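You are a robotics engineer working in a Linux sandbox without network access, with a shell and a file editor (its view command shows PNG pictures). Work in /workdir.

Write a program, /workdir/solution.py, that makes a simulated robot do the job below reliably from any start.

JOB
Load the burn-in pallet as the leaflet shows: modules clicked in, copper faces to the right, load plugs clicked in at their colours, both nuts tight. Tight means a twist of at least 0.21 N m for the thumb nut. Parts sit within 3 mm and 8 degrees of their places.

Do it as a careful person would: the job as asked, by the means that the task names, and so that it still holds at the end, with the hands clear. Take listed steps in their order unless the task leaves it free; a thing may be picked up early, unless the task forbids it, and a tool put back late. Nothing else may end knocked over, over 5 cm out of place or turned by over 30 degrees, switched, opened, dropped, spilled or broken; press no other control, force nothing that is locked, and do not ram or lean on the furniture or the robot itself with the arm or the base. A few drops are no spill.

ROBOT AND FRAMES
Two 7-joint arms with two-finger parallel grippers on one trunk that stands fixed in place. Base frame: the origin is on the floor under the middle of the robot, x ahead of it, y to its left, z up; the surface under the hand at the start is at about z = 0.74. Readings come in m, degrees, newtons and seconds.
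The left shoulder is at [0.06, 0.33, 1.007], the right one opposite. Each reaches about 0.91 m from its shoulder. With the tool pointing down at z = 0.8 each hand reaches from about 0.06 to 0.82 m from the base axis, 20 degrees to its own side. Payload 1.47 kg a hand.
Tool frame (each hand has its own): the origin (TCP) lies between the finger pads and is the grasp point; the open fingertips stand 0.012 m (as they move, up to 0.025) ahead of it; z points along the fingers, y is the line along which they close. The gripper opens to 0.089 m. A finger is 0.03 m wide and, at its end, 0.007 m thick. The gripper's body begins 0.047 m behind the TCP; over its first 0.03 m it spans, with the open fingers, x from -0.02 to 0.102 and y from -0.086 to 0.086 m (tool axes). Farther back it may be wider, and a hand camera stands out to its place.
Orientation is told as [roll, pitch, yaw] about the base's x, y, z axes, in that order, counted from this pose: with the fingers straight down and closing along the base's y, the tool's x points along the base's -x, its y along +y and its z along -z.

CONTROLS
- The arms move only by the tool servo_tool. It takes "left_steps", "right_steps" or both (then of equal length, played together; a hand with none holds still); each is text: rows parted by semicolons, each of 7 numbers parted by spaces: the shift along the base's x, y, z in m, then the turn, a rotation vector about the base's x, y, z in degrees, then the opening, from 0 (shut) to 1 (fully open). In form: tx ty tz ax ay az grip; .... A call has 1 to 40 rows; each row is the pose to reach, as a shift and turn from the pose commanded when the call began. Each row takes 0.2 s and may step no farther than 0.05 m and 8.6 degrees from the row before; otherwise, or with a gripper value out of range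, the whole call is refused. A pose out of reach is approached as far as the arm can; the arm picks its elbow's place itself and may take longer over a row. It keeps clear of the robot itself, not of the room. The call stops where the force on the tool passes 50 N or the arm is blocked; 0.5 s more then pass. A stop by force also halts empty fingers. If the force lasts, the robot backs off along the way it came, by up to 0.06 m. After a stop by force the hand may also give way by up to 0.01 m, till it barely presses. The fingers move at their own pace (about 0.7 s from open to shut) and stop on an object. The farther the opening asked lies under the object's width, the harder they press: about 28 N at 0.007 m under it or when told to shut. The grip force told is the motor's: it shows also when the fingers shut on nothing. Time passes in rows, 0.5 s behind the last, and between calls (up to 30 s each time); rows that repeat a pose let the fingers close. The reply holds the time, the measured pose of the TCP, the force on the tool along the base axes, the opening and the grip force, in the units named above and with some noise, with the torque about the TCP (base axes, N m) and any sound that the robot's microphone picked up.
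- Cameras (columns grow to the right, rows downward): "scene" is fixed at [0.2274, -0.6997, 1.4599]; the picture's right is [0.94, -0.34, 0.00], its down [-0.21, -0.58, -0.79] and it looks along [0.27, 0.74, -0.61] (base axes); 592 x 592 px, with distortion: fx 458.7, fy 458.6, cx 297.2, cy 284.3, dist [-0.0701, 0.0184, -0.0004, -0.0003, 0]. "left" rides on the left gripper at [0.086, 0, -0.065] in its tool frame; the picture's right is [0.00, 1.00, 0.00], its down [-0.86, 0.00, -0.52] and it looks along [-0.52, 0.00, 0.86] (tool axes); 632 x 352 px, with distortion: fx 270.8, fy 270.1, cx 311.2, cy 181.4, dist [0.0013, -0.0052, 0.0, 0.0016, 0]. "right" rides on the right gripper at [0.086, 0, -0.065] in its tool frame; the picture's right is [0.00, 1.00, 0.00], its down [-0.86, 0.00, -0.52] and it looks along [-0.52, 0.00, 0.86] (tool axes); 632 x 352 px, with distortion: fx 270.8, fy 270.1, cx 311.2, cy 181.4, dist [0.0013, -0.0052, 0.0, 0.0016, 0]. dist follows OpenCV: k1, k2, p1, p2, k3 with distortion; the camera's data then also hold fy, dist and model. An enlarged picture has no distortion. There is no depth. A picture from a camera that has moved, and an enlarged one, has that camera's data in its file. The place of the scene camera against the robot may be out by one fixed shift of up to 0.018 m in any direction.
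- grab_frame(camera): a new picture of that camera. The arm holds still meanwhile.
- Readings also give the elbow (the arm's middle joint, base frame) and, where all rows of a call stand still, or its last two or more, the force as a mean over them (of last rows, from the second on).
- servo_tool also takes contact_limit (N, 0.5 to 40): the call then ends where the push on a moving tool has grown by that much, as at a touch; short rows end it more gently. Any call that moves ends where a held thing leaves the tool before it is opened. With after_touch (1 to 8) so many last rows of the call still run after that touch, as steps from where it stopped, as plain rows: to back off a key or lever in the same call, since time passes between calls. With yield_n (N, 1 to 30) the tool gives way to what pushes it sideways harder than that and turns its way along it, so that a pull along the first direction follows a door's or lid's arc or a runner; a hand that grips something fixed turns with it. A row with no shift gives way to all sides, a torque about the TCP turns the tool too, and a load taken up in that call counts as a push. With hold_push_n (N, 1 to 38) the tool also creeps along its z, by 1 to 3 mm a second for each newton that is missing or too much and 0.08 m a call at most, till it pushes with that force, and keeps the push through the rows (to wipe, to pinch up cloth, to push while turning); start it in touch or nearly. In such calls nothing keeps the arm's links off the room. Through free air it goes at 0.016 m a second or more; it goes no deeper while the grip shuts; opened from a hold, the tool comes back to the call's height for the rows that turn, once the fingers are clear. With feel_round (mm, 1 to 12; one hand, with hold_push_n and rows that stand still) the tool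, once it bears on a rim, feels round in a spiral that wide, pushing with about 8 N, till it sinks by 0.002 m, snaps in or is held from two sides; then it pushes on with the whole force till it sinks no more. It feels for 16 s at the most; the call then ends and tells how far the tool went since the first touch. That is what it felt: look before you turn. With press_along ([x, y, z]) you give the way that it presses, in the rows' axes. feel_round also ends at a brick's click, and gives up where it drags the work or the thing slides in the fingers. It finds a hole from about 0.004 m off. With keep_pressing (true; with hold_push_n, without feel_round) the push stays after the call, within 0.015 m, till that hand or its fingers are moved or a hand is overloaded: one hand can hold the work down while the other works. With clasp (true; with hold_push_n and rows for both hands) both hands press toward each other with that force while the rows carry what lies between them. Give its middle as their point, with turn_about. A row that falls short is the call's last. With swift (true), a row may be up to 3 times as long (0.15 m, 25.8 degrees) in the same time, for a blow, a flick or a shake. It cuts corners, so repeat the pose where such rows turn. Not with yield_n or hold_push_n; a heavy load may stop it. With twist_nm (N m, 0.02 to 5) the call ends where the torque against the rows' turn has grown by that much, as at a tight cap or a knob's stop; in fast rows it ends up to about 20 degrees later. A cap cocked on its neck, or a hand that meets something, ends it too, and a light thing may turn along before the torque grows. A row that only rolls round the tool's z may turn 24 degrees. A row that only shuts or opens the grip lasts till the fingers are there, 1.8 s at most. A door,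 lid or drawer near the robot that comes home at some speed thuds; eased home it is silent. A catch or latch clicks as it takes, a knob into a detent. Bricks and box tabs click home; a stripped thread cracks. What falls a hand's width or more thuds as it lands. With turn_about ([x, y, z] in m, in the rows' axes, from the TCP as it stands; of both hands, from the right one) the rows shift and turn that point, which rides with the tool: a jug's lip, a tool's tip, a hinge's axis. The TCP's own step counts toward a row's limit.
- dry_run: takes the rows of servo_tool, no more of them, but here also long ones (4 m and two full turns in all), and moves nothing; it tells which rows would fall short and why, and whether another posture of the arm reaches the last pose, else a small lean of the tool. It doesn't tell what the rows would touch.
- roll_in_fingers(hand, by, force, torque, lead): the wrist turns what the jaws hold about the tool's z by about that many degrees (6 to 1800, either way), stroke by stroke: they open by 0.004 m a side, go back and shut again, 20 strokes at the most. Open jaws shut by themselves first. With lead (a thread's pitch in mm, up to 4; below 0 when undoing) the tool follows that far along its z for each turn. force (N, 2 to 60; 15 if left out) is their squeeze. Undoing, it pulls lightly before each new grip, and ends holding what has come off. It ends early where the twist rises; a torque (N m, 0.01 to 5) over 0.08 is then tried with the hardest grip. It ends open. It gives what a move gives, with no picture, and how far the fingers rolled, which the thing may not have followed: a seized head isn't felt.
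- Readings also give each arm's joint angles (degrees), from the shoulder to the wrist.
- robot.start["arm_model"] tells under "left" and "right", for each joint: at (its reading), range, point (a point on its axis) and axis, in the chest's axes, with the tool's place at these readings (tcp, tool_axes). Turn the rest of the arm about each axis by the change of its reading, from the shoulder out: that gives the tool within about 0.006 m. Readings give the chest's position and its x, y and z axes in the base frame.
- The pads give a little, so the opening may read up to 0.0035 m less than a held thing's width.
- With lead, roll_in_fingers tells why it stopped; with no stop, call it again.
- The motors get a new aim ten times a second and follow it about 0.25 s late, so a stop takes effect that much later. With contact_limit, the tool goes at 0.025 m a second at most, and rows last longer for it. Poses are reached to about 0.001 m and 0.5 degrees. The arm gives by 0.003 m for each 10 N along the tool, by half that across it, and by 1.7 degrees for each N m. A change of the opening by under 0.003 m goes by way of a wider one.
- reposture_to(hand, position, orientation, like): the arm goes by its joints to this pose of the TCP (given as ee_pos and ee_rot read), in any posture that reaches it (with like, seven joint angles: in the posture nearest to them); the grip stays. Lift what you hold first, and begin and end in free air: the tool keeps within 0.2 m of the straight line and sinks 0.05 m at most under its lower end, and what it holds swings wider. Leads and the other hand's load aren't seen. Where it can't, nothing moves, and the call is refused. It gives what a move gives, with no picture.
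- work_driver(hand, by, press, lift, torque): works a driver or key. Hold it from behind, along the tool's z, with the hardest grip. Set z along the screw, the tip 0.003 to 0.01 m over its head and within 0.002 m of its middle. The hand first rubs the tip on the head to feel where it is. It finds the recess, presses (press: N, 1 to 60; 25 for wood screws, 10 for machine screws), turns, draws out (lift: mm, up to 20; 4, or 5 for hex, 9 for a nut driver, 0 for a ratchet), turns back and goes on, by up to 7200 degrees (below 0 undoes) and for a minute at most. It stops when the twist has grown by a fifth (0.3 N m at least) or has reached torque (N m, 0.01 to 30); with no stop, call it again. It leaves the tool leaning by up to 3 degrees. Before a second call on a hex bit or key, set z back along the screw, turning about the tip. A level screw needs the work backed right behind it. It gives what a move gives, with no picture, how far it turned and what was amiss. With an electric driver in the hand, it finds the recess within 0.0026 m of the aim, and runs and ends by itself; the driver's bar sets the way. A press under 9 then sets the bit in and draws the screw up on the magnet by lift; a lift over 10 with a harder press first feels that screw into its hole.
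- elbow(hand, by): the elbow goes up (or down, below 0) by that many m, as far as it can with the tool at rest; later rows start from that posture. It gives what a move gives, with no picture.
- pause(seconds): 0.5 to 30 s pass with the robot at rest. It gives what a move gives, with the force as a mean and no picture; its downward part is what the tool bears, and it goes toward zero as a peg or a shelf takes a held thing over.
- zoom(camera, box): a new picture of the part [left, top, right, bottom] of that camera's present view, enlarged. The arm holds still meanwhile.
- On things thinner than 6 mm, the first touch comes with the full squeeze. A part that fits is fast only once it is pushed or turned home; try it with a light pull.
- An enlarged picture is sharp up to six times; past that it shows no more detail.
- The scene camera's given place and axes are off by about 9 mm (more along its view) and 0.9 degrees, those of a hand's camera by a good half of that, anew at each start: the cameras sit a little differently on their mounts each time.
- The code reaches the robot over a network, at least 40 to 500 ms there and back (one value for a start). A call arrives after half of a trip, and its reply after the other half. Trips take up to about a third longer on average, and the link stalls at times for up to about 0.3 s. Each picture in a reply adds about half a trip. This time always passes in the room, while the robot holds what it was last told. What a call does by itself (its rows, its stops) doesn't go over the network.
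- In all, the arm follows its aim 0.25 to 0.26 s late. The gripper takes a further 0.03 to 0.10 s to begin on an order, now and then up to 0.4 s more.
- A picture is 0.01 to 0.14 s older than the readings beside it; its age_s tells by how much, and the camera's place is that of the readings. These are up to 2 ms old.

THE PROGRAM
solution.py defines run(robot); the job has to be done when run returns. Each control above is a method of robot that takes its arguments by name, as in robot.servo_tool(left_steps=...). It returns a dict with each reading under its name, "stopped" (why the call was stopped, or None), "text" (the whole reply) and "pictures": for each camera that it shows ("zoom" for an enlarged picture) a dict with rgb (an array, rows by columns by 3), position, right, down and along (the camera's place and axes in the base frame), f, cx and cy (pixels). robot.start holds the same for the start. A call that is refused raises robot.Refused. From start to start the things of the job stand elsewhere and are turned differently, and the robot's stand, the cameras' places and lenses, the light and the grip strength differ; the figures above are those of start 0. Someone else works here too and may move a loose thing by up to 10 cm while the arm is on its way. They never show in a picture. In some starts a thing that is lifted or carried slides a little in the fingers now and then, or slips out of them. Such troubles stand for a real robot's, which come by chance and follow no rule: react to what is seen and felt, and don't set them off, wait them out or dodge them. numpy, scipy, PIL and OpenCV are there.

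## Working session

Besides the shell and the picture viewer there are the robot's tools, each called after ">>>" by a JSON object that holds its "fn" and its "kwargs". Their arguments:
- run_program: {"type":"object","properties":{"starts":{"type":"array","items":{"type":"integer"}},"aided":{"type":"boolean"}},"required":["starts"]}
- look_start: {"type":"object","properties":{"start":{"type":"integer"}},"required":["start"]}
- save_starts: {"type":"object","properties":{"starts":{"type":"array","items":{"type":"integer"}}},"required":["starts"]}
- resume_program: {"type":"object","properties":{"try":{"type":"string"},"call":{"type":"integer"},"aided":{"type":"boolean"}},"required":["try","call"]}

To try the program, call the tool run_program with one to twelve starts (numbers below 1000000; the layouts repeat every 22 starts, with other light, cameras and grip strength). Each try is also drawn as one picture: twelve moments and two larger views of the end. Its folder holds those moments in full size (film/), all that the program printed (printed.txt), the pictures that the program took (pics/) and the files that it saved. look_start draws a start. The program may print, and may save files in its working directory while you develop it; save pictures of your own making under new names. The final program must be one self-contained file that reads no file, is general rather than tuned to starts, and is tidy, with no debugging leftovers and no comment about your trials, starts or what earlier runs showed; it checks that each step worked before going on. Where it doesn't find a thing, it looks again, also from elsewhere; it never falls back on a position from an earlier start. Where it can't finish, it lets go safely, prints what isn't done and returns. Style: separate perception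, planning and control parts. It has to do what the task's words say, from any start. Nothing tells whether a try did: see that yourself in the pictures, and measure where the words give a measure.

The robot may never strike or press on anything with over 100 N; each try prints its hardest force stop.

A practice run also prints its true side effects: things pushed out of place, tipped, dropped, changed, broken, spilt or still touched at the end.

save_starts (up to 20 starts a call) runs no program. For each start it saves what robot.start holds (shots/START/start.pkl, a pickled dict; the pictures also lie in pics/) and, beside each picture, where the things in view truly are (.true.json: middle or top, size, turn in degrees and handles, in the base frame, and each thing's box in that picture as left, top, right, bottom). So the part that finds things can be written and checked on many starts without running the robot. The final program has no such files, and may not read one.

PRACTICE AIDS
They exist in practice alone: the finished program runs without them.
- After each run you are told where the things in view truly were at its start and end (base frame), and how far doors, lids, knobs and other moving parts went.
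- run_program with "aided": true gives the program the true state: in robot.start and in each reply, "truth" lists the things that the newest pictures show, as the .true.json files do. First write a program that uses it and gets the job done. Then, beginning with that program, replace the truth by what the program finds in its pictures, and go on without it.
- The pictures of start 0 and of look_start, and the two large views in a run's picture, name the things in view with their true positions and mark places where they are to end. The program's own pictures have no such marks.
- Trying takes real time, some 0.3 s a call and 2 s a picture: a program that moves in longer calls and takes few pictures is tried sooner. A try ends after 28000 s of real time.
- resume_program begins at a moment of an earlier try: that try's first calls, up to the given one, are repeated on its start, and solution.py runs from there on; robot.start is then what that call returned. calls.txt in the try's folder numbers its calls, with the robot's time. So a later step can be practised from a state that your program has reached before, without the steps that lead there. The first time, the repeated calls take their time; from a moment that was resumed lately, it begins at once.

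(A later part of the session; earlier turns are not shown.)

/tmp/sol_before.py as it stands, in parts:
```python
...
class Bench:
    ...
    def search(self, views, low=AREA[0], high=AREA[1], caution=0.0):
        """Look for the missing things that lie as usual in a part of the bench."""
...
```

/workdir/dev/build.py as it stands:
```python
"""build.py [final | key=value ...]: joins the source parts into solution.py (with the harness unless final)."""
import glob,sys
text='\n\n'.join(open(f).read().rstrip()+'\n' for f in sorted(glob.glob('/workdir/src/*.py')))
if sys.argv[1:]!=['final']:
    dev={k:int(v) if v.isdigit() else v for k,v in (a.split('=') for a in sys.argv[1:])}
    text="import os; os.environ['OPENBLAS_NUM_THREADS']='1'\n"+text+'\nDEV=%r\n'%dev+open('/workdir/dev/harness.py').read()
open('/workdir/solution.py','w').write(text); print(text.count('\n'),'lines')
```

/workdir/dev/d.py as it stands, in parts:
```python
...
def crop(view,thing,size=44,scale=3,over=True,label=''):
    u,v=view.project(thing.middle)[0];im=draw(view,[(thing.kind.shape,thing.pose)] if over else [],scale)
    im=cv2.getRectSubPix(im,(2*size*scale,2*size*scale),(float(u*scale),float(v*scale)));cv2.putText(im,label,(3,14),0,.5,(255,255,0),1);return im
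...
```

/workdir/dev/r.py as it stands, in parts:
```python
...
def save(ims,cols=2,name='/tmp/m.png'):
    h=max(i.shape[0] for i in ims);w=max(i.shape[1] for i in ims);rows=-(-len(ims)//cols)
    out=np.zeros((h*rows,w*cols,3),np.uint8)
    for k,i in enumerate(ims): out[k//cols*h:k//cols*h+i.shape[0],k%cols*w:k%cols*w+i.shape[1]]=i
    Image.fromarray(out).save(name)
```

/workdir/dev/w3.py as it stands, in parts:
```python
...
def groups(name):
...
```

```bash
cd /workdir && python3 - <<'E'
from PIL import Image
import numpy as np
d='runs/029_start9903/pics/'
def c(n): 
    im=Image.open(d+f'{n}_zoom.png').convert('RGB').crop((236,30,396,290)).resize((480,780),Image.LANCZOS)
    return (np.clip((np.array(im)/255.)**0.6,0,1)*255).astype('uint8')
Image.fromarray(np.vstack([np.hstack([c(n) for n in row]) for row in ((367,373,380,388),(451,471,478,485))])).save('/tmp/a.png')
E
cat src/42_grasps.py
```

```text
# =============================================================================
# Planning: grasps
# =============================================================================

GRIPPER_BODY = np.array([((-22, -53, -80), (31, 53, -45)), ((-38, -55, -170), (38, 55, -80)),
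                         ((78, -14, -100), (100, 14, -66)), ((95, -14, -95), (108, 14, -76)),
                         ((31, -14, -125), (90, 14, -88)), ((-57, -30, -118), (-33, 30, -82)),
                         ((-38, -38, -230), (38, 38, -170))]) * MM
WRIST_SWEEP = 0.131
PAD_HALF_WIDTH, PAD_LENGTH, OVER_BENCH = 15.5, 26.0, 2.5


@dataclass(frozen=True)
class Pinch:
    """Where the fingers may pinch a part: the closing axis; the box between the pads (mm); whether the
    hold is good for putting the part in, only for carrying it, or only for sliding it over the bench;
    and the axes that may be upright when it is picked up or put down."""
    axis: int
    low: tuple
    high: tuple
    use: str = "fit"
    uprights: tuple = (0, 1, 2)


PINCHES = {
    MODULE: (Pinch(0, (-10, -22, 4), (10, 22, 42)), Pinch(2, (-10, -22, 0), (10, 22, 42), "carry")),
    SINK: (Pinch(1, (-19, -20.4, 34), (19, 20.4, 54)), Pinch(0, (-19, -20, 20), (19, 20, 54), "carry")),
    PLUG: (Pinch(0, (-16, -8, 0), (16, 8, 28)), Pinch(1, (-16, -8, 0), (16, 8, 28)),
           *(Pinch(2, (x - 4, -2, -14), (x + 4, 2, 28), "carry", (1,)) for x in PIN_X)),
    SLEEVE: (Pinch(1, (-3, -11, 0), (3, 11, 66)), Pinch(2, (-10, -10, 0), (10, 10, 66), "carry", (0,))),
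    BAR: tuple(Pinch(1, (x - 22, -14, 0), (x + 22, 14, 12), "slide" if x else "fit") for x in range(-140, 141, 70)),
    NUT: (Pinch(1, (-3, -15, 2), (3, 15, 18)),),
}


def shell(boxes, spacing):
    """Points all over the faces of boxes."""
    faces = []
    for low, high in boxes:
        ticks = [np.linspace(a, b, int(np.ceil((b - a) / spacing)) + 1) for a, b in zip(low, high)]
        points = np.stack(np.meshgrid(*ticks), axis=-1).reshape(-1, 3)
        faces.append(points[((points == low) | (points == high)).any(axis=1)])
    return np.vstack(faces)


@lru_cache
def body_points():
    wrist = [ring(60) * radius - z * Z_AXIS for radius, z in ((0.09, 0.19), (0.12, 0.215), (WRIST_SWEEP, 0.25))]
    return np.vstack([shell(GRIPPER_BODY[[0, 2, 3]], 0.009), shell(GRIPPER_BODY[[1, 4, 5, 6]], 0.016), *wrist])


@lru_cache
def part_points(kind):
    return shell([np.array([kind.low, kind.high]) * MM], 0.01)


@lru_cache(maxsize=64)
def hand_points(opening, width):
    """The surface of a hand whose fingers shut from an opening to a width, in the tool frame."""
    pads = finger_boxes(width)
    return np.vstack([body_points(), shell(finger_boxes(opening), 0.008), shell(pads[[0, len(pads) // 2]], 0.008)])


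@dataclass(eq=False)
class Grip:
    """One way of turning the hand to a part, with all the bites that it can take there, the best first."""
    R: np.ndarray
    bites: np.ndarray
    costs: np.ndarray
    width: float
    use: str = "fit"

    def grasp(self, bite=0):
        """The tool's pose in the part's frame."""
        return Pose(self.bites[bite], self.R)


def rate_bites(kind, pinch, R):
    """Places for the fingertips (mm) that leave room for whatever the part rests on: how much of the part
    the pads cover there, and what pinching it off centre costs."""
    middle = np.add(pinch.low, pinch.high) / 2
    ticks = [[middle[k]] if k == pinch.axis else np.arange(pinch.low[k] + 0.5, pinch.high[k]) for k in range(3)]
    face = np.array(list(grid(*ticks))) - middle
    local = face @ R
    tips = np.array(list(grid(np.arange(-22, 23, 2.0), [0], local[:, 2].min() + np.arange(4, 38, 1 + len(face) // 900))))
    reach = middle + tips @ R.T + PAD_HALF_WIDTH * np.abs(R[:, 0]) * np.sign(R[:, 2])
    bounds = np.where(R[:, 2] > 0, kind.high, (*kind.low[:2], pinch.low[2]))
    inside = ((bounds - reach) * np.sign(R[:, 2]) > OVER_BENCH) | (np.abs(R[:, 2]) < 0.3)
    tips = tips[inside[:, pinch.uprights].all(axis=1)]
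    behind = tips[:, None, 2] - local[:, 2]
    covered = (np.abs(local[:, 0] - tips[:, None, 0]) < PAD_HALF_WIDTH - 1) & (behind > 0) & (behind < PAD_LENGTH)
    cover = covered.sum(axis=1)
    centres = covered @ face / np.maximum(cover, 1)[:, None]
    lever, aside = np.linalg.norm(centres[:, :2], axis=1), centres @ R[:, 0] - tips[:, 0]
    return middle + tips @ R.T, cover, (lever / 4) ** 2 + (aside / 10) ** 2 + 0.01 * (tips[:, 2] - local[:, 2].min())


@lru_cache
def grips_of(kind):
    """All the grips on a kind of part, ten degrees apart."""
    grips = []
    for pinch in PINCHES[kind]:
        width, turns = (pinch.high[pinch.axis] - pinch.low[pinch.axis]) * MM, []
        for side, angle in grid(SIDES, range(0, 360, 10)):
            closing = side * np.eye(3)[pinch.axis]
            approach = turn(closing, angle) @ (X_AXIS if pinch.axis == 2 else -Z_AXIS)
            turns.append(np.column_stack([np.cross(closing, approach), closing, approach]))
        rated = [rate_bites(kind, pinch, R) for R in turns]
        most = max(cover.max(initial=0) for _, cover, _ in rated)
        for R, (tips, cover, costs) in zip(turns, rated):
            costs = costs + 3 * (1 - cover / most) ** 2 + (pinch.use != "fit")
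            order = np.flatnonzero((cover > 0.2 * most) & (costs < 5))
            order = order[np.argsort(costs[order])]
            order = np.hstack([order[:20], order[20::1 + len(order) // 25]])
            bites = tips[order] * MM - fingertip(width) * R[:, 2]
            body = (body_points() @ R.T + bites[:, None]) / MM
            free = ~((body > np.subtract(kind.low, 8)) & (body < np.add(kind.high, 8))).all(axis=2).any(axis=1)
            if free.any():
                grips.append(Grip(R, bites[free], costs[order][free], width, pinch.use))
    return grips
```

View /tmp/a.png

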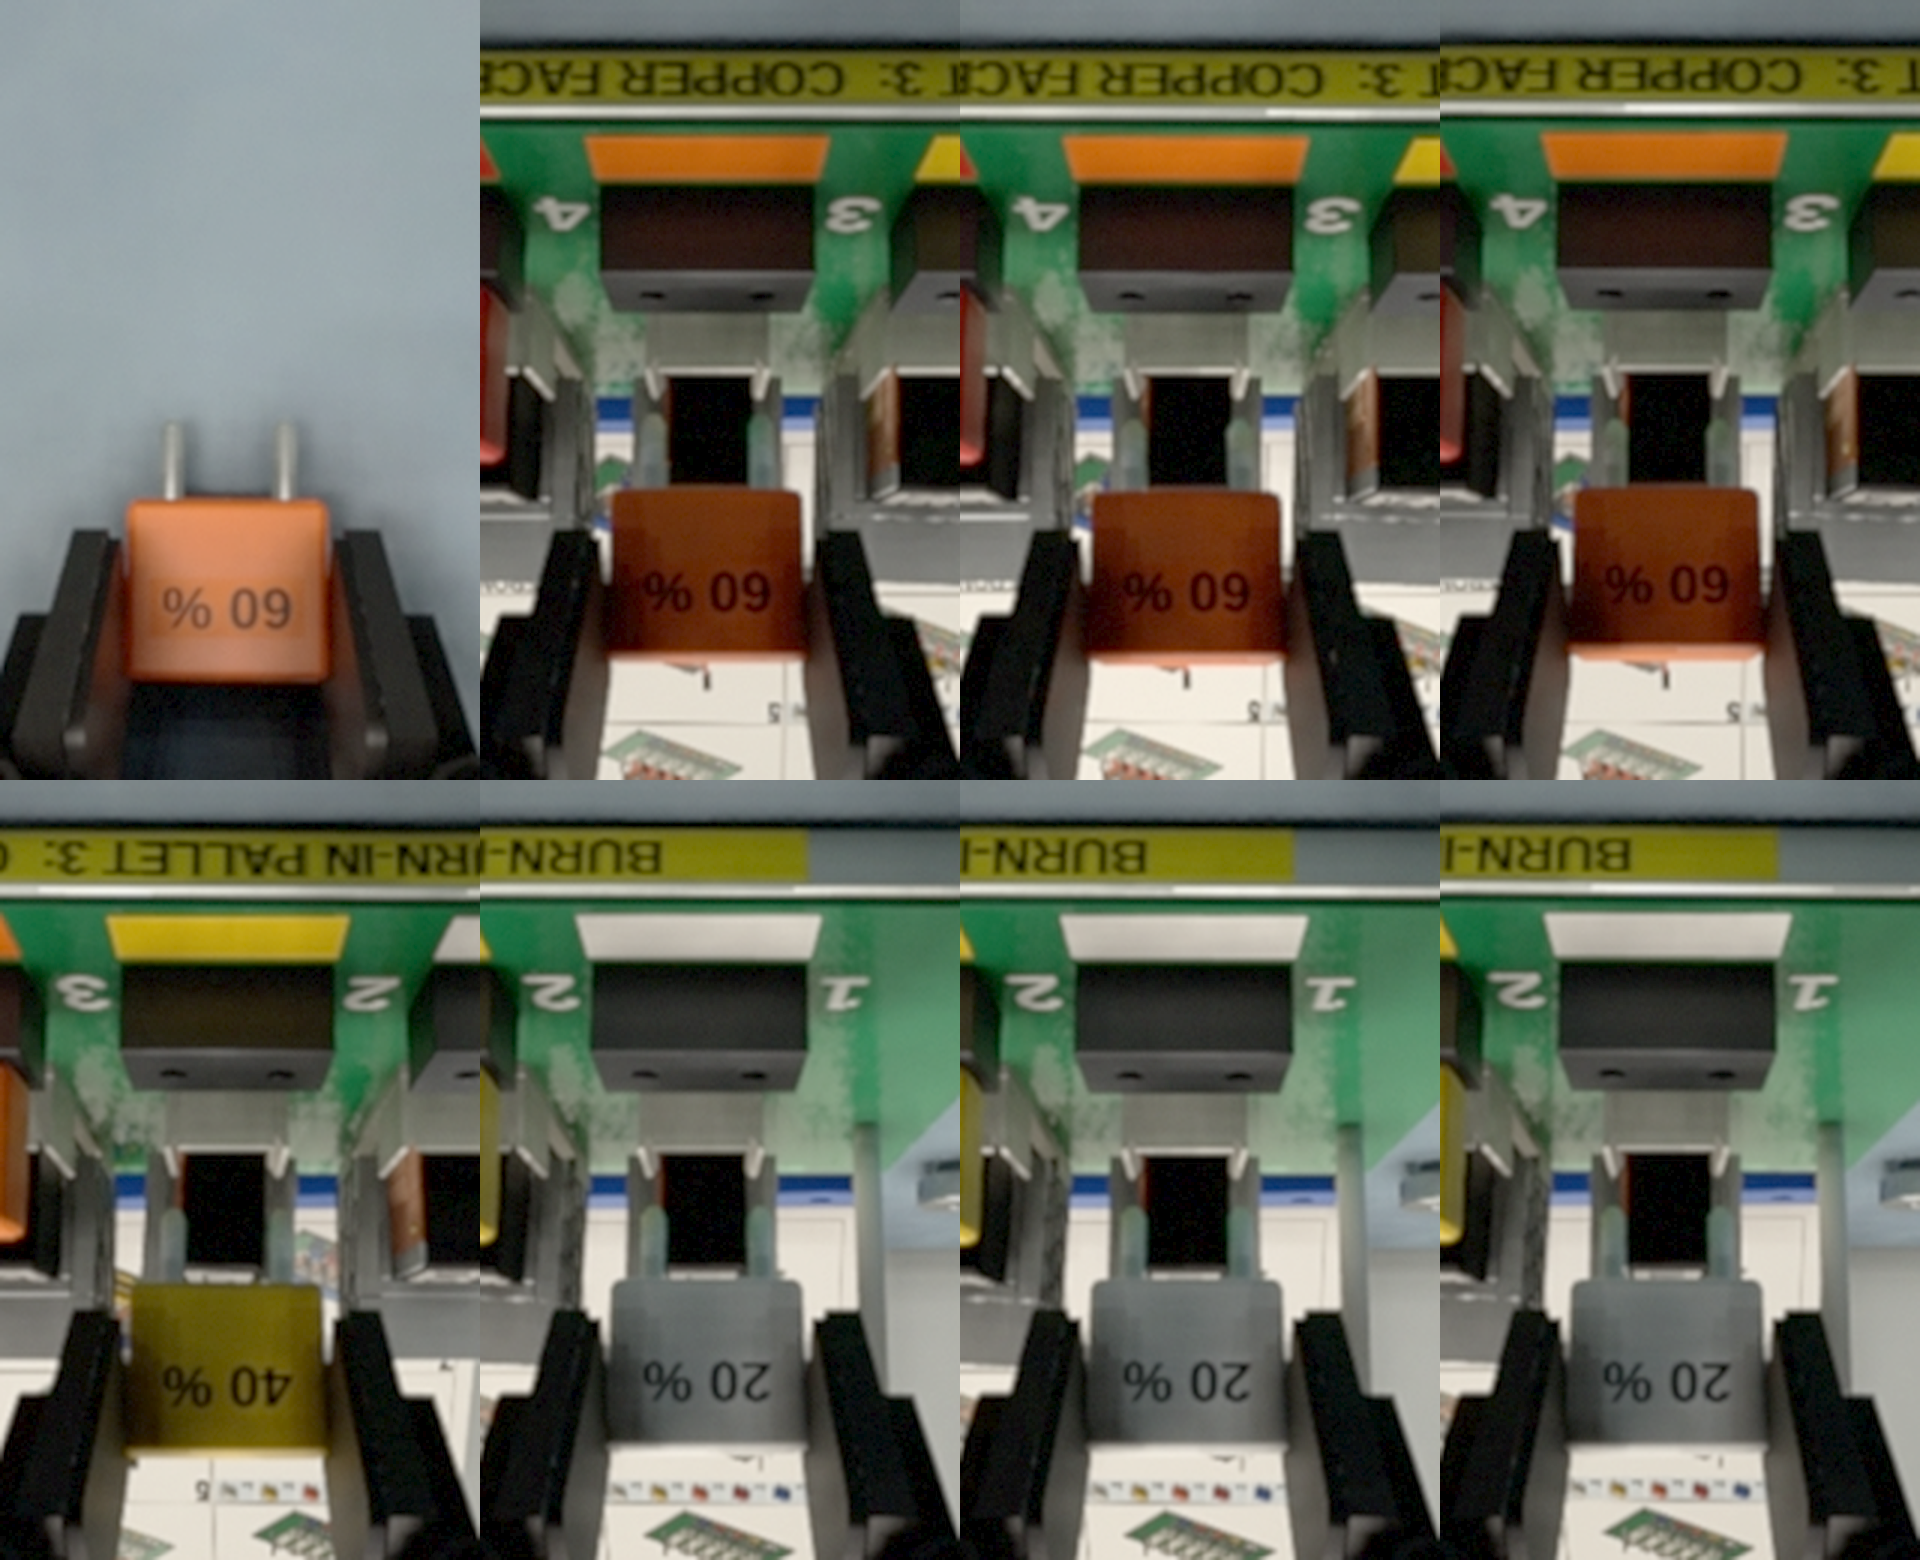

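```bash
cd /workdir && cat > /tmp/q.py <<'E'
import re,glob,numpy as np,os
rows=[]
for f in sorted(glob.glob('runs/*/log.txt')):
    L=open(f).read().split('\n')
    cur=None
    for i,l in enumerate(L):
        if l.startswith('> run'): cur=l
        if l.startswith('> fit'): fit=l;feel=0
        if 'feel_ro' in l: feel+=1
        if l.startswith('  = insert') and cur and 'plug' in cur:
            m=re.search(r'y(-?[\d.]+) t([\d.]+)',fit)
            # last servo line with rot
            for k in range(i,0,-1):
                mm=re.search(r'servo \w n\d+.*?\] \[(-?[\d.]+), (-?[\d.]+), (-?[\d.]+)\]',L[k])
                if mm: break
            from scipy.spatial.transform import Rotation as R
            Rm=R.from_euler('xyz',[float(v) for v in mm.groups()],degrees=True).as_matrix()@np.diag([-1,1,-1])
            print(f.split('/')[1],'camz %.2f'%Rm[2,0],re.search(r'Carry\(\w+ (\w+) (w\d+)',cur).groups(),'feel',feel,l[10:70])
E
python3 /tmp/q.py > /tmp/q.txt; wc -l /tmp/q.txt; grep -c 'camz -0.[5-9]' /tmp/q.txt; grep 'camz -0.[5-9]' /tmp/q.txt | tail -50; echo; grep -v 'camz -0.[5-9]' /tmp/q.txt | tail -45
```

```text
148 /tmp/q.txt
54
017_start5 camz -0.65 ('left', 'w32') feel 0  True off [-0.1  0.9  0.6] clicks 5 cpu0.0
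017_start5 camz -0.77 ('left', 'w32') feel 0  True off [-0.2  0.7  0.6] clicks 6 cpu0.0
017_start5 camz -0.77 ('right', 'w32') feel 0  True off [-0.1  0.5  0. ] clicks 2 cpu0.0
018_start4 camz -0.70 ('left', 'w32') feel 1  0.000 off [ 0.4 -0.9  0.2] clicks 6 cpu0.0
018_start4 camz -0.77 ('right', 'w32') feel 1  0.000 off [0.4 0.4 0.1] clicks 3 cpu0.0
018_start8 camz -0.77 ('left', 'w32') feel 0  0.000 off [0.4 1.1 1.8] clicks 5 cpu0.0
018_start8 camz -0.77 ('right', 'w32') feel 0  0.000 off [ 0.3 -0.1 -0.3] clicks 2 cpu0.0
018_start8 camz -0.76 ('right', 'w32') feel 0  0.000 off [0.1 0.2 0. ] clicks 4 cpu0.0
019_start10 camz -0.76 ('left', 'w32') feel 0  0.000 off [-0.1  0.2 -0.2] clicks 5 cpu0.0
019_start11 camz -0.65 ('left', 'w32') feel 0  0.000 off [0.  0.  2.2] clicks 6 cpu0.0
019_start11 camz -0.77 ('right', 'w32') feel 0  0.000 off [0.2 0.8 0.3] clicks 2 cpu0.0
019_start12 camz -0.65 ('right', 'w32') feel 1  0.000 off [-0.   0.6  0.6] clicks 2 cpu0.0
019_start13 camz -0.51 ('right', 'w32') feel 1  0.000 off [-0.6 -1.2  2.1] clicks 2 cpu0.0
019_start13 camz -0.76 ('left', 'w32') feel 0  0.000 off [ 0.5 -1.5  0.7] clicks 6 cpu0.0
019_start13 camz -0.77 ('right', 'w32') feel 0  0.000 off [ 0.2 -0.2 -0.1] clicks 3 cpu0.0
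019_start14 camz -0.77 ('left', 'w32') feel 0  0.000 off [ 0.2  0.6 -0.8] clicks 6 cpu0.0
019_start15 camz -0.79 ('left', 'w32') feel 1  0.000 off [ 0.3  0.8 -1.2] clicks 6 cpu0.0
019_start15 camz -0.50 ('left', 'w32') feel 1  0.000 off [-0.3 -0.4  1. ] clicks 7 cpu0.0
019_start15 camz -0.79 ('right', 'w32') feel 1  0.000 off [-0.5  0.3  1.3] clicks 2 cpu0.0
019_start15 camz -0.79 ('right', 'w32') feel 1  0.000 off [-0.1  0.1 -0.4] clicks 3 cpu0.0
020_start16 camz -0.76 ('left', 'w32') feel 0  0.000 off [ 0.6 -0.  -0.2] clicks 6 cpu0.0
020_start16 camz -0.51 ('right', 'w32') feel 1  0.000 off [0.6 0.3 0.7] clicks 3 cpu0.0
020_start17 camz -0.77 ('right', 'w32') feel 0  0.000 off [ 0.3 -0.1  0.1] clicks 1 cpu0.0
020_start17 camz -0.77 ('right', 'w32') feel 0  0.000 off [ 0.1 -0.   0.2] clicks 2 cpu0.0
020_start17 camz -0.77 ('right', 'w32') feel 0  0.000 off [ 0.3  0.1 -0.2] clicks 3 cpu0.0
020_start18 camz -0.65 ('left', 'w32') feel 1  0.000 off [ 0.4 -0.4 -0.8] clicks 6 cpu0.0
020_start18 camz -0.77 ('right', 'w32') feel 0  0.000 off [ 0.1  0.2 -0.4] clicks 2 cpu0.0
020_start19 camz -0.64 ('right', 'w32') feel 0  0.000 off [-0.5  0.6  2.2] clicks 1 cpu0.0
020_start19 camz -0.78 ('right', 'w32') feel 1  0.000 off [-0.1  0.2 -0.3] clicks 2 cpu0.0
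020_start19 camz -0.87 ('right', 'w32') feel 0  0.000 off [-0.3  0.4 -0.6] clicks 3 cpu0.0
021_start1 camz -0.50 ('right', 'w16') feel 0  0.000 off [-0.3  0.   0.8] clicks 3 cpu0.0
021_start1 camz -0.64 ('left', 'w32') feel 0  0.000 off [0.4 0.3 0.6] clicks 6 cpu0.0
021_start12 camz -0.65 ('right', 'w32') feel 1  0.000 off [0.1 0.2 0.2] clicks 2 cpu0.0
021_start2 camz -0.64 ('left', 'w32') feel 0  0.000 off [-0.1  0.5  2. ] clicks 4 cpu0.0
021_start2 camz -0.87 ('right', 'w32') feel 1  0.000 off [-0.7  1.4 -0.7] clicks 5 cpu0.0
021_start2 camz -0.77 ('right', 'w32') feel 0  0.000 off [ 0.1  0.6 -0. ] clicks 6 cpu0.0
021_start3 camz -0.77 ('right', 'w32') feel 0  0.000 off [0.2 0.1 0.1] clicks 3 cpu0.0
021_start3 camz -0.76 ('right', 'w32') feel 0  0.000 off [ 0.2 -0.1 -0.3] clicks 4 cpu0.0
021_start3 camz -0.77 ('right', 'w32') feel 0  0.000 off [-0.1 -0.1 -0.1] clicks 5 cpu0.0
021_start5 camz -0.64 ('left', 'w32') feel 0  0.000 off [0.2 0.1 0.8] clicks 4 cpu0.0
021_start5 camz -0.77 ('right', 'w32') feel 0  0.000 off [-0.1  0.2  0.4] clicks 4 cpu0.0
021_start7 camz -0.87 ('right', 'w32') feel 0  0.000 off [ 0.3 -0.1 -0.4] clicks 2 cpu0.0
021_start7 camz -0.78 ('right', 'w32') feel 1  0.000 off [ 0.4 -0.1  0.1] clicks 4 cpu0.0
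021_start7 camz -0.76 ('left', 'w16') feel 0  0.000 off [-0.3  0.1  0.4] clicks 5 cpu0.0
028_start12 camz -0.64 ('right', 'w32') feel 0  0.000 off [-0.2  0.4  0.2] clicks 2 cpu0.0
028_start12 camz -0.77 ('left', 'w32') feel 0  0.000 off [ 0.1  0.2 -0.2] clicks 5 cpu0.0
028_start12 camz -0.76 ('right', 'w32') feel 0  0.000 off [-0.5  0.2 -0.2] clicks 4 cpu0.0
028_start9 camz -0.77 ('right', 'w32') feel 0  0.000 off [0.3 1.  0.1] clicks 1 cpu0.0
028_start9 camz -0.66 ('right', 'w32') feel 1  0.000 off [ 0.3  1.5 -1.6] clicks 2 cpu0.0
028_start9 camz -0.50 ('left', 'w16') feel 0  0.000 off [ 0.  -0.   1.1] clicks 6 cpu0.0

019_start14 camz -0.00 ('right', 'w32') feel 0  0.000 off [ 0.6 -0.2 -0.1] clicks 1 cpu0.0
019_start14 camz -0.00 ('right', 'w32') feel 0  0.000 off [ 0.  -0.1 -0.1] clicks 2 cpu0.0
019_start14 camz 0.87 ('right', 'w32') feel 0  0.000 off [ 0.2  0.1 -0.2] clicks 3 cpu0.0
019_start14 camz 0.00 ('right', 'w16') feel 1  0.000 off [0.9 0.3 0.3] clicks 4 cpu0.0
019_start15 camz 0.87 ('right', 'w32') feel 1  0.000 off [-0.1 -0.3  0.8] clicks 1 cpu0.0
020_start0 camz -0.01 ('right', 'w32') feel 0  0.000 off [ 0.1 -0.2 -0.1] clicks 1 cpu0.0
020_start0 camz 0.80 ('left', 'w32') feel 1  0.000 off [-0.2 -0.3 -2.6] clicks 6 cpu0.0
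020_start0 camz 0.76 ('left', 'w32') feel 0  0.000 off [-0.4  0.2  2.2] clicks 7 cpu0.0
020_start0 camz 0.76 ('left', 'w32') feel 0  0.000 off [-0.5  0.4  0.2] clicks 8 cpu0.0
020_start0 camz 0.77 ('right', 'w32') feel 0  0.000 off [-0.1  0.2  0.6] clicks 2 cpu0.0
020_start16 camz -0.00 ('right', 'w32') feel 1  0.000 off [0.6 0.5 0.2] clicks 1 cpu0.0
020_start16 camz -0.00 ('right', 'w16') feel 1  0.000 off [ 0.8 -0.2 -0. ] clicks 2 cpu0.0
020_start16 camz -0.49 ('right', 'w16') feel 0  0.000 off [-0.4  0.  -0. ] clicks 4 cpu0.0
020_start17 camz 0.77 ('left', 'w32') feel 0  0.000 off [-0.3  0.4 -7.4] clicks 6 cpu0.0
020_start17 camz 0.77 ('left', 'w32') feel 0  0.000 off [-0.3 -0.1  1.1] clicks 7 cpu0.0
020_start18 camz 0.77 ('right', 'w32') feel 0  0.000 off [-0.3  0.   0.6] clicks 1 cpu0.0
020_start18 camz 0.17 ('right', 'w16') feel 1  0.000 off [ 0.1 -0.3  0.5] clicks 3 cpu0.0
020_start18 camz 0.77 ('right', 'w32') feel 0  0.000 off [-0.2  0.2  0.8] clicks 4 cpu0.0
020_start19 camz 0.17 ('right', 'w16') feel 0  0.000 off [ 0.5 -0.5 -0.1] clicks 4 cpu0.0
020_start19 camz 0.77 ('right', 'w32') feel 0  0.000 off [-0.5  0.2  0.9] clicks 5 cpu0.0
020_start6 camz 0.01 ('right', 'w32') feel 0  0.000 off [ 0.  -0.3  0.1] clicks 3 cpu0.0
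020_start6 camz 0.77 ('right', 'w32') feel 0  0.000 off [-0.1  0.   3.1] clicks 4 cpu0.0
020_start6 camz 0.86 ('right', 'w32') feel 0  0.000 off [ 0.3  0.8 -0.3] clicks 5 cpu0.0
020_start6 camz 0.77 ('right', 'w32') feel 0  0.000 off [0.3 0.4 0.7] clicks 6 cpu0.0
020_start6 camz 0.01 ('right', 'w16') feel 1  0.000 off [ 1.2 -0.2 -0.1] clicks 7 cpu0.0
021_start1 camz -0.00 ('right', 'w32') feel 1  0.000 off [0.3 0.4 0.2] clicks 1 cpu0.0
021_start1 camz -0.00 ('right', 'w32') feel 1  0.000 off [ 0.   0.7 -0.1] clicks 2 cpu0.0
021_start1 camz -0.01 ('right', 'w16') feel 0  0.000 off [ 0.4 -0.3  0. ] clicks 4 cpu0.0
021_start12 camz 0.77 ('right', 'w32') feel 1  0.000 off [-0.8 -0.4  1.7] clicks 3 cpu0.0
021_start12 camz 0.77 ('left', 'w32') feel 0  0.000 off [-0.3  0.5 -0.3] clicks 5 cpu0.0
021_start12 camz 0.00 ('right', 'w16') feel 0  0.000 off [-0.2 -0.5  0.2] clicks 4 cpu0.0
021_start12 camz 0.18 ('right', 'w16') feel 0  0.000 off [ 0.  -0.2  0.2] clicks 5 cpu0.0
021_start2 camz -0.01 ('right', 'w16') feel 1  0.000 off [-0.2 -0.1  0.2] clicks 3 cpu0.0
021_start2 camz -0.00 ('right', 'w16') feel 1  0.000 off [ 1.   0.2 -0. ] clicks 4 cpu0.0
021_start3 camz -0.02 ('right', 'w32') feel 1  0.000 off [ 0.   0.2 -0.4] clicks 1 cpu0.0
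021_start3 camz 0.77 ('right', 'w32') feel 0  0.000 off [0.2 0.1 0.1] clicks 2 cpu0.0
021_start5 camz 0.77 ('right', 'w32') feel 0  0.000 off [-0.4 -0.5  0.9] clicks 3 cpu0.0
021_start5 camz 0.77 ('left', 'w32') feel 0  0.000 off [ 0.4  0.8 -1.1] clicks 5 cpu0.0
021_start5 camz 0.77 ('right', 'w32') feel 1  0.000 off [-0.2  0.2  0.8] clicks 5 cpu0.0
021_start7 camz -0.00 ('right', 'w16') feel 0  0.000 off [-0.6 -0.2 -0. ] clicks 3 cpu0.0
021_start7 camz -0.00 ('right', 'w16') feel 1  0.000 off [-0.8 -0.3  0.1] clicks 5 cpu0.0
028_start12 camz 0.76 ('left', 'w32') feel 0  0.000 off [-0.5  0.4 -1.2] clicks 6 cpu0.0
028_start12 camz 0.01 ('right', 'w16') feel 0  0.000 off [ 0.2 -0.2 -0.2] clicks 3 cpu0.0
028_start9 camz 0.76 ('left', 'w32') feel 0  0.000 off [ 0.2 -0.3  1. ] clicks 7 cpu0.0
028_start9 camz 0.18 ('right', 'w16') feel 0  0.000 off [ 0.7 -0.2  0.2] clicks 3 cpu0.0
```

```bash
cd /workdir && cat src/44_plans.py; grep -n "def follow_pallet" -A28 src/36_bench.py
```

```text
# =============================================================================
# Planning: carrying a part from place to place
# =============================================================================

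# The gap between open pad and part, the margin kept from everything else, and the cost of making do with them.
CLEARANCES = ((0.008, 0.005, 0.0), (0.005, 0.004, 0.5), (0.003, 0.002, 1.5))
HOVER = 0.03
LEANS = (0, -7, 7, -14, 14)
HANDY_SPOT = np.array([0.42, 0.0])
RELAY_COST, FAILURE_COST = 5.0, 2.5


@dataclass
class Stop:
    """One end of a carry: the poses of part and tool, how wide the fingers open there, and the shift that
    draws them off the part."""
    part: Pose
    tool: Pose
    opening: float
    way_out: np.ndarray

    @property
    def gate(self):
        return self.tool.shifted(self.way_out)

    def moved(self, change):
        return Stop(change * self.part, change * self.tool, self.opening, change.R @ self.way_out)


@dataclass
class Carry:
    hand: str
    grasp: Pose
    width: float
    pick: Stop
    place: Stop
    cost: float
    use: str


def sinking(points, relief, floor, level=0.9 * OVER_BENCH * MM):
    """How deep the deepest of some points lies in a relief that is nowhere lower than a level."""
    return (np.maximum(FINE_CHART.lookup(relief, points), level) + floor - points[..., 2]).max(axis=-1)


def count_near(poses, others):
    """For each pose, how many of some others lie near it."""
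    p, R = np.array([pose.p for pose in poses]), np.array([pose.R for pose in poses])
    return sum((np.linalg.norm(p - other.p, axis=1) < 0.03) & ((R * other.R).sum(axis=(1, 2)) > 2.7) for other in others)


class Site:
    """A place for a part, and what it costs to hold the part there with each grip.

    The fingers may close along a line that slopes by the sine skew at most. Tool poses near those of
    reaches that have failed cost more.
    """

    def __init__(self, kind, pose, reliefs, bench, fitting=None, leans=(0,), skew=0.2):
        self.kind, self.pose, self.reliefs, self.bench, self.fitting, self.skew = kind, pose, reliefs, bench, fitting, skew
        self.ways = list(grid(kind.twin_poses(pose) if kind.is_round or fitting else [pose], leans))
        self.grips, self._levels = grips_of(kind), {}

    def tool(self, way, grasp):
        """The tool's pose for a grasp, leaning sideways about the fingertips if that way does."""
        pose, lean = self.ways[way]
        tool = pose * grasp
        return tool.turned(turn(np.cross(tool.R[:, 1], Z_AXIS), lean), tool(0.018 * Z_AXIS)) if lean else tool

    def opening(self, way, width, level):
        return width + 2 * CLEARANCES[level][0] + 0.0005 * abs(self.ways[way][1])

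    def way_out(self, way, grip):
        """The shift that draws the open fingers off the part, as steeply as the faces between them allow."""
        pose = self.ways[way][0]
        closing = pose.R @ grip.R[:, 1]
        if abs(closing[2]) < 0.15:
            return HOVER * Z_AXIS
        along = unit(Z_AXIS - closing[2] * closing)
        depth = (pose(self.kind.corners) @ along).max() - (pose(grip.bites) @ along).min()
        return along * np.clip(depth + 0.035, HOVER, 0.08)

    def rate(self, grasps):
        """For each hand, way and grasp the cost of strain and tilt."""
        most, easy = (self.fitting.tilt + 3, 0.7 * self.fitting.tilt + 3) if self.fitting else (72, 50)
        upward = np.array([pose.R[2] for pose, _ in self.ways])
        skews = np.abs(upward @ np.array([grasp.R[:, 1] for grasp in grasps]).T)
        tilts = np.degrees(np.arccos(np.clip(-upward @ np.array([grasp.R[:, 2] for grasp in grasps]).T, -1, 1)))
        chosen = np.argwhere((skews < self.skew) & (tilts < most))
        tools = [self.tool(way, grasps[index]) for way, index in chosen]
        extra = (tilts / easy) ** 2 + (skews / 0.35) ** 2 + np.array([(lean / 8) ** 2 for _, lean in self.ways])[:, None]
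        rise = HOVER + (self.fitting.entry * MM if self.fitting else HOVER)
        costs = {hand: np.full(tilts.shape, np.inf) for hand in SHOULDER}
        for hand in SHOULDER if tools else ():
            strain = best_postures(hand, [tool.raised(rise) for tool in tools])[1]
            strain = np.where(strain < (2.0 if self.fitting else 4.0), strain, np.inf)
            costs[hand][tuple(chosen.T)] = strain + FAILURE_COST * count_near(tools, self.bench.failed_reaches)
        return {hand: cost + extra for hand, cost in costs.items()}

    @cached_property
    def strains(self):
        return self.rate([grip.grasp() for grip in self.grips])

    def levels(self, way, grip):
        """For each bite the widest of the clearances that leaves the hand room."""
        if (way, grip) not in self._levels:
            tool = self.tool(way, grip.grasp())
            shifts = (grip.bites - grip.bites[0]) @ (tool.R @ grip.R.T).T
            levels, way_out = np.full(len(shifts), len(CLEARANCES)), self.way_out(way, grip)
            for level in reversed(range(len(CLEARANCES))):
                points = tool(hand_points(self.opening(way, grip.width, level), grip.width))
                if way_out[:2].any():
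                    points = np.vstack([points + share * way_out for share in (0, 0.15, 0.4, 1)])
                left = levels == level + 1
                levels[left] -= sinking(points + shifts[left, None], self.reliefs[level], self.bench.floor) < 0
            self._levels[way, grip] = levels
        return self._levels[way, grip]

    def options(self, grip, strains):
        """For each bite of a grip the least cost, and the way that gives it."""
        penalties = np.array([cost for _, _, cost in CLEARANCES] + [np.inf])
        costs = np.full((len(self.ways), len(grip.bites)), np.inf)
        for way in np.argsort(strains)[:14]:
            if strains[way] + grip.costs[0] < (costs + grip.costs).min() + 0.5:
                costs[way] = strains[way] + penalties[self.levels(way, grip)]
        return costs.min(axis=0), costs.argmin(axis=0)

    def stop(self, way, grip, bite):
        opening = self.opening(way, grip.width, self.levels(way, grip)[bite])
        return Stop(self.ways[way][0], self.tool(way, grip.grasp(bite)), opening, self.way_out(way, grip))

    def stop_for(self, hand, grasp, width):
        """The best stop for a part that is already held, or None."""
        grip = Grip(grasp.R, grasp.p[None], np.zeros(1), width)
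        costs, ways = self.options(grip, self.rate([grasp])[hand][:, 0])
        return self.stop(ways[0], grip, 0) if np.isfinite(costs[0]) else None


def carry_bounds(start, end):
    """The least that each hand and grip could cost between two sites, in rising order."""
    uses = ("fit",) if end.fitting else ("fit", "carry")
    own = np.array([grip.costs[0] if grip.use in uses else np.inf for grip in start.grips])
    bounds = {hand: own + start.strains[hand].min(axis=0) + end.strains[hand].min(axis=0) for hand in SHOULDER}
    return sorted((bound[index], hand, index) for hand, bound in bounds.items() for index in np.flatnonzero(bound < np.inf))


def plan_carry(start, end, limit=np.inf):
    """The cheapest carry between two sites that costs less than a limit, or None."""
    best = None
    for bound, hand, index in carry_bounds(start, end):
        if bound >= limit:
            break
        grip = start.grips[index]
        picks, pick_ways = start.options(grip, start.strains[hand][:, index])
        if (grip.costs + picks).min() >= limit:
            continue
        places, place_ways = end.options(grip, end.strains[hand][:, index])
        costs = grip.costs + picks + places
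        bite = costs.argmin()
        if costs[bite] < limit:
            limit = costs[bite]
            stops = start.stop(pick_ways[bite], grip, bite), end.stop(place_ways[bite], grip, bite)
            best = Carry(hand, grip.grasp(bite), grip.width, *stops, limit, "fit" if end.fitting else "carry")
    return best


def turns_to_go(kind, R):
    """How many quarter turns in the fingers it takes to stand a part upright."""
    if any((R @ twin)[2, 2] > 0.5 for twin in kind.twins):
        return 0
    level_pinch = kind.is_round or any(pinch.axis != 2 and abs(R[2, pinch.axis]) < 0.5 for pinch in PINCHES[kind])
    return 1 if abs(R[2, 2]) < 0.5 and level_pinch else 2


class Planner:
    """Plans for one part, among all else that is on the bench."""

    def __init__(self, bench, thing):
        self.bench, self.thing, self.kind = bench, thing, thing.kind
        self.reliefs = [bench.relief(margin, without=[thing]) for _, margin, _ in CLEARANCES]

    def site(self, pose, **options):
        return Site(self.kind, pose, self.reliefs, self.bench, **options)

    def start(self, leans=LEANS):
        """The site where the part lies now."""
        return self.site(self.thing.pose, leans=leans, skew=0.2 if self.kind.is_round else 0.75)

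    def seat(self, x):
        fitting = FITTINGS[self.kind]
        return self.site(self.bench.pallet.pose * fitting.seat(x), fitting=fitting)

    def spare_sites(self, near, rests):
        """Sites on the bare bench, spread out round a point, where the part can be set down."""
        room, points = self.bench.free_spots(without=[self.thing]), CHART.points()
        merit = np.minimum(room, 0.08) - 0.12 * np.linalg.norm(points - near[:2], axis=2)
        merit[(room < 0.04) | (points[..., 0] < 0.3) | (points[..., 0] > 0.68)] = -np.inf
        outline = part_points(self.kind)
        for _ in range(7):
            spot = points[np.unravel_index(merit.argmax(), merit.shape)]
            merit[np.linalg.norm(points - spot, axis=2) < 0.12] = -np.inf
            for rest in rests:
                for yaw in range(0, 360, 360 if self.kind.is_round and abs(rest[2, 2]) > 0.5 else 30):
                    pose = self.kind.resting(rest, *spot, self.bench.floor, yaw)
                    if CHART.lookup(room, pose(outline)).min() > 0.02:
                        yield self.site(pose)

    def direct(self, x, limit=np.inf):
        return plan_carry(self.start(leans=[0]), self.seat(x), limit)

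    def relay(self, x, limit=np.inf):
        """The first leg of the cheapest way to a seat over a spare site, at the cost of both legs; or None."""
        if limit < RELAY_COST + 4:
            return None
        start, end, best = self.start(), self.seat(x), None
        rests = self.kind.rests if turns_to_go(self.kind, self.thing.pose.R) > 1 else self.kind.rests[:1]
        sites = self.spare_sites((self.thing.middle[:2] + end.pose.p[:2] + 2 * HANDY_SPOT) / 4, rests)
        bounds = [(site, carry_bounds(start, site), carry_bounds(site, end)) for site in sites]
        bounds = [(first[0][0] + second[0][0], first[0][0], site) for site, first, second in bounds if first and second]
        for bound, first_bound, site in sorted(bounds, key=lambda entry: entry[0])[:25]:
            second = plan_carry(site, end, limit - RELAY_COST - first_bound) if bound + RELAY_COST < limit else None
            first = second and plan_carry(start, site, limit - RELAY_COST - second.cost)
            if first:
                first.cost += second.cost + RELAY_COST
                best, limit = first, first.cost - 0.3
        return best

    def slide(self, x, limit=np.inf):
        """The cheapest way to pull the part over the bench to where it can be lifted into a seat; or None."""
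        if limit < RELAY_COST or all(grip.use != "slide" for grip in grips_of(self.kind)):
            return None
        start, end, best = self.start(), self.seat(x), None
        room = self.bench.free_spots(without=[self.thing])
        outline = self.thing.pose(part_points(self.kind))
        least_room = min(CHART.lookup(room, outline).min(), 0.012)
        pulls = [(strains[way, index] + start.grips[index].costs[0], hand, way, start.grips[index])
                 for hand, strains in start.strains.items() for way, index in np.argwhere(strains < np.inf)]
        pulls = [pull for pull in sorted(pulls, key=lambda pull: pull[0]) if start.levels(*pull[2:])[0] < len(CLEARANCES)]
        for shift in map(np.array, grid(np.arange(-0.09, 0.02, 0.015), np.arange(-0.12, 0.121, 0.04), [0])):
            if not pulls or CHART.lookup(room, outline + np.linspace(0, 1, 12)[:, None, None] * shift).min() < least_room:
                continue
            own = RELAY_COST - 2 + 5 * np.linalg.norm(shift)
            site = self.site(self.thing.pose.shifted(shift), leans=LEANS)
            for cost, hand, way, grip in pulls[:4]:
                if site.levels(way, grip)[0] < len(CLEARANCES):
                    second = plan_carry(self.site(site.pose), end, limit - cost - own)
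                    if second:
                        limit = cost + own + second.cost
                        stops = start.stop(way, grip, 0), site.stop(way, grip, 0)
                        best = Carry(hand, grip.grasp(), grip.width, *stops, limit, "slide")
                    break
        return best

    def improvement(self, x, limit):
        """As a last resort, a carry that leaves the part handier and nearer to upright; or None."""
        if limit < np.inf:
            return None
        start, now = self.start(), turns_to_go(self.kind, self.thing.pose.R)
        for turns in range(now + 1):
            rests = [rest for rest in self.kind.rests if turns_to_go(self.kind, rest) == turns]
            best = None
            for site in itertools.islice(self.spare_sites(HANDY_SPOT, rests), 60):
                best = plan_carry(start, site, best.cost - 0.3 if best else np.inf) or best
            if best:
                return best
        return None

    def set_down(self, hand, grasp, width):
        """A stop on the bare bench for the part as it is held now, or None. If need be, it is left to tip over."""
        for rest in (*self.kind.rests, self.thing.pose.R):
            for site in self.spare_sites((self.thing.middle[:2] + HANDY_SPOT) / 2, [rest]):
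                stop = site.stop_for(hand, grasp, width)
                if stop:
                    return stop
        return None

    def revisit(self):
        """A way to take hold of a part again in its seat, or None."""
        site = self.site(self.thing.pose, fitting=FITTINGS[self.kind])
        return plan_carry(site, site)


def plan_next(bench, things, x):
    """Which of some parts to take next toward a seat, and its carry; or None."""
    planners = [Planner(bench, thing) for thing in sorted(things, key=lambda thing: np.linalg.norm(thing.middle[:2] - HANDY_SPOT))]
    chosen, best = None, None
    for method in (Planner.direct, Planner.slide, Planner.relay, Planner.improvement):
        for planner in planners if not best or method is Planner.direct else [chosen]:
            carry = method(planner, x, best.cost if best else np.inf)
            if carry:
                chosen, best = planner, carry
    return best and (chosen.thing, best)


def next_seat(bench, kind):
    """The seat to fill next, and the colour of its part if that has one. Far seats come first."""
    empty = bench.empty_seats(kind)
    if kind is PLUG:
        return next((bench.sockets[colour], colour) for colour in COLOURS if bench.sockets[colour] in empty)
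    supply = np.mean([thing.middle for thing in bench.loose(kind)] or [bench.pallet.middle], axis=0)
    return max(empty, key=lambda x: np.linalg.norm(bench.pallet.pose(FITTINGS[kind].seat(x).p) - supply)), ""
167:    def follow_pallet(self, views):
168-        """Refit the pallet, as far as the views show it; False if they show that it has gone."""
169-        pallet, covers = self.pallet, self.covers(self.pallet)
170-        if sum(scan.count for scan in scan_edges(PALLET.shape, pallet.pose, views, MM, covers)) < 60:
171-            return True
172-        pose = fit_shape(PALLET.shape, pallet.pose, views, slack((0.001, 0.001, 0), (0, 0, 0.2)), covers=covers)
173-        if edge_support(PALLET.shape, pose, views, covers) < PALLET_IN_PLACE:
174-            return self.confirm(pallet, views, 0.01, 4.0)
175-        self.put(pallet, pose)
176-        return True
177-
178-    def find_pallet(self, views):
179-        """Find the pallet after it has been moved; False if the views do not show it."""
180-        before = self.pallet.pose
181-        self.put(self.pallet, min(guess_pallet(views, self.floor), key=lambda pose: pose.gap(before)[1]))
182-        if not self.confirm(self.pallet, views, 0.016, 4.0):
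183-            self.put(self.pallet, before)
184-            return False
185-        return True
186-
187-    def update(self, views, low, high):
188-        """Bring a part of the bench up to date, as far as things lie as usual."""
189-        for thing in list(self.things):
190-            near = self.views_of(thing.middle, views)
191-            inside = ((thing.middle[:2] > low) & (thing.middle[:2] < high)).all()
192-            if inside and len(near) > 1 and self.pallet not in (thing, thing.holder) and not self.confirm(thing, near):
193-                self.forget(thing)
194-        self.search(views, low, high, caution=0.15)
195-        self.map_clutter(views)
```

```bash
cd /workdir && python3 dev/build.py cap=2600 && tail -3 solution.py | cut -c1-100
```

```text
3210 lines
        spy.log(_tb.format_exc()); print('CRASH', _tb.format_exc()[-600:])
    import resource; spy.log('== MEM', resource.getrusage(resource.RUSAGE_SELF).ru_maxrss // 1024)
    spy.log('== END t %.0f real %.0f cpu %.0f' % (spy.t, _time.time() - spy.t0, _time.process_time()
```

>>> {"fn": "run_program", "kwargs": {"starts": [9903,14311], "aided": true}}

```text
start 9903: the program ran to its end; ended at 1899 s after 784 calls; force stops 0; side effects: none; picture: runs/031_start9903/film.png
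truly, at the start (base frame, m): burn-in pallet middle [0.6, 0.125, 0.793], turned -93.0 degrees; locking bar middle [0.755, 0.124, 0.746], turned -88.0 degrees; heat sink middle [0.532, -0.185, 0.767], turned -100.0 degrees; heat sink middle [0.417, 0.184, 0.767], turned -89.0 degrees; heat sink middle [0.365, -0.146, 0.767], turned -64.0 degrees; heat sink middle [0.688, -0.352, 0.767], turned 158.0 degrees; heat sink middle [0.34, -0.038, 0.767], turned -130.0 degrees; long sleeve middle [0.612, 0.551, 0.773], turned -44.0 degrees; long sleeve middle [0.346, 0.431, 0.773], turned -61.0 degrees; power module middle [0.365, 0.317, 0.761], turned 69.0 degrees; power module middle [0.551, 0.358, 0.761], turned -73.0 degrees; power module middle [0.428, 0.4, 0.761], turned 98.0 degrees; power module middle [0.669, 0.374, 0.761], turned -92.0 degrees; power module middle [0.664, 0.423, 0.761], turned 88.0 degrees; white load plug middle [0.505, -0.09, 0.748], turned -160.0 degrees; yellow load plug middle [0.617, -0.174, 0.748], turned -110.0 degrees
truly, at the end (base frame, m): burn-in pallet middle [0.6, 0.125, 0.793], turned -93.0 degrees; locking bar middle [0.755, 0.124, 0.746], turned -88.0 degrees; heat sink middle [0.625, 0.123, 0.793], turned -93.0 degrees; heat sink middle [0.451, -0.18, 0.759], turned 131.0 degrees; heat sink middle [0.631, 0.228, 0.793], turned -93.0 degrees; heat sink middle [0.623, 0.071, 0.793], turned -93.0 degrees; heat sink middle [0.628, 0.175, 0.793], turned -93.0 degrees; long sleeve middle [0.612, 0.551, 0.773], turned -44.0 degrees; long sleeve middle [0.346, 0.431, 0.773], turned -61.0 degrees; power module middle [0.631, 0.227, 0.779], turned -93.0 degrees; power module middle [0.619, 0.019, 0.779], turned -93.0 degrees; power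 module middle [0.628, 0.175, 0.779], turned -93.0 degrees; power module middle [0.622, 0.071, 0.779], turned -93.0 degrees; power module middle [0.625, 0.123, 0.779], turned -93.0 degrees; white load plug middle [0.505, -0.09, 0.748], turned -160.0 degrees; yellow load plug middle [0.617, -0.174, 0.748], turned -110.0 degrees
Trouble: the heat sink slipped out of the fingers.
Trouble: the hand met something on its way to the heat sink.
Trouble: the fingers missed the heat sink.
Trouble: the hand met something on its way to the heat sink.
Trouble: the hand met something on its way to the heat sink.
Trouble: the hand met something on its way to the heat sink.
Trouble: the hand met something on its way to the heat sink.
Trouble: the hand met something on its way to the heat sink.
Trouble: the heat sink is not where it was.
Trouble: the heat sink is not where it was.
Trouble: the heat sink is not where it was.
Trouble: the heat sink is not where it was.
Trouble: the heat sink is not where it was.
Trouble: the heat sink is not where it was.
Trouble: the heat sink is not where it was.
Trouble: the heat sink is not where it was.
Trouble: the heat sink is not where it was.
Trouble: the heat sink is not where it was.
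Trouble: the heat sink is not where it was.
Trouble: the heat sink is not where it was.
Trouble: the heat sink is not where it was.
Trouble: the heat sink is not where it was.
Stopped: a heat sink cannot be brought to its seat.
Not done: 1 x heat sink, 5 x load plug, 2 x sleeve, 1 x locking bar, 2 x thumb nut, tightening the nuts.

start 14311: the program ran to its end; ended at 1481 s after 517 calls; force stops 0; side effects: none; picture: runs/031_start14311/film.png
truly, at the start (base frame, m): burn-in pallet middle [0.532, 0.132, 0.793], turned -66.0 degrees; locking bar middle [0.742, 0.123, 0.746], turned -92.0 degrees; heat sink middle [0.804, -0.205, 0.767], turned 140.0 degrees; heat sink middle [0.42, -0.236, 0.767], turned -75.0 degrees; heat sink middle [0.49, -0.221, 0.767], turned -50.0 degrees; heat sink middle [0.367, -0.12, 0.767], turned -64.0 degrees; heat sink middle [0.777, -0.291, 0.767], turned -133.0 degrees; long sleeve middle [0.835, 0.487, 0.773], turned 177.0 degrees; long sleeve middle [0.534, 0.423, 0.773], turned 138.0 degrees; power module middle [0.406, 0.392, 0.761], turned -167.0 degrees; power module middle [0.593, 0.477, 0.761], turned -82.0 degrees; power module middle [0.56, 0.566, 0.761], turned 95.0 degrees; power module middle [0.64, 0.368, 0.761], turned -83.0 degrees; power module middle [0.744, 0.426, 0.761], turned -86.0 degrees; white load plug middle [0.744, -0.136, 0.748], turned 67.0 degrees; yellow load plug middle [0.744, -0.2, 0.748], turned -15.0 degrees
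truly, at the end (base frame, m): burn-in pallet middle [0.531, 0.132, 0.793], turned -66.0 degrees; locking bar middle [0.555, 0.143, 0.826], turned -66.0 degrees; heat sink middle [0.598, 0.048, 0.793], turned -66.0 degrees; heat sink middle [0.554, 0.142, 0.793], turned -65.0 degrees; heat sink middle [0.532, 0.189, 0.793], turned -65.0 degrees; heat sink middle [0.511, 0.238, 0.793], turned -65.0 degrees; heat sink middle [0.576, 0.095, 0.793], turned -65.0 degrees; long sleeve middle [0.492, 0.279, 0.787], turned 126.0 degrees; long sleeve middle [0.617, 0.006, 0.787], turned 23.0 degrees; power module middle [0.554, 0.142, 0.779], turned -66.0 degrees; power module middle [0.576, 0.095, 0.779], turned -66.0 degrees; power module middle [0.533, 0.19, 0.779], turned -66.0 degrees; power module middle [0.597, 0.047, 0.779], turned -66.0 degrees; power module middle [0.511, 0.238, 0.779], turned -66.0 degrees; white load plug middle [0.436, 0.203, 0.777], turned 114.0 degrees; yellow load plug middle [0.457, 0.156, 0.777], turned 114.0 degrees
Trouble: the power module slipped out of the fingers.
Trouble: the heat sink is not where it was.
The pallet is loaded.
```

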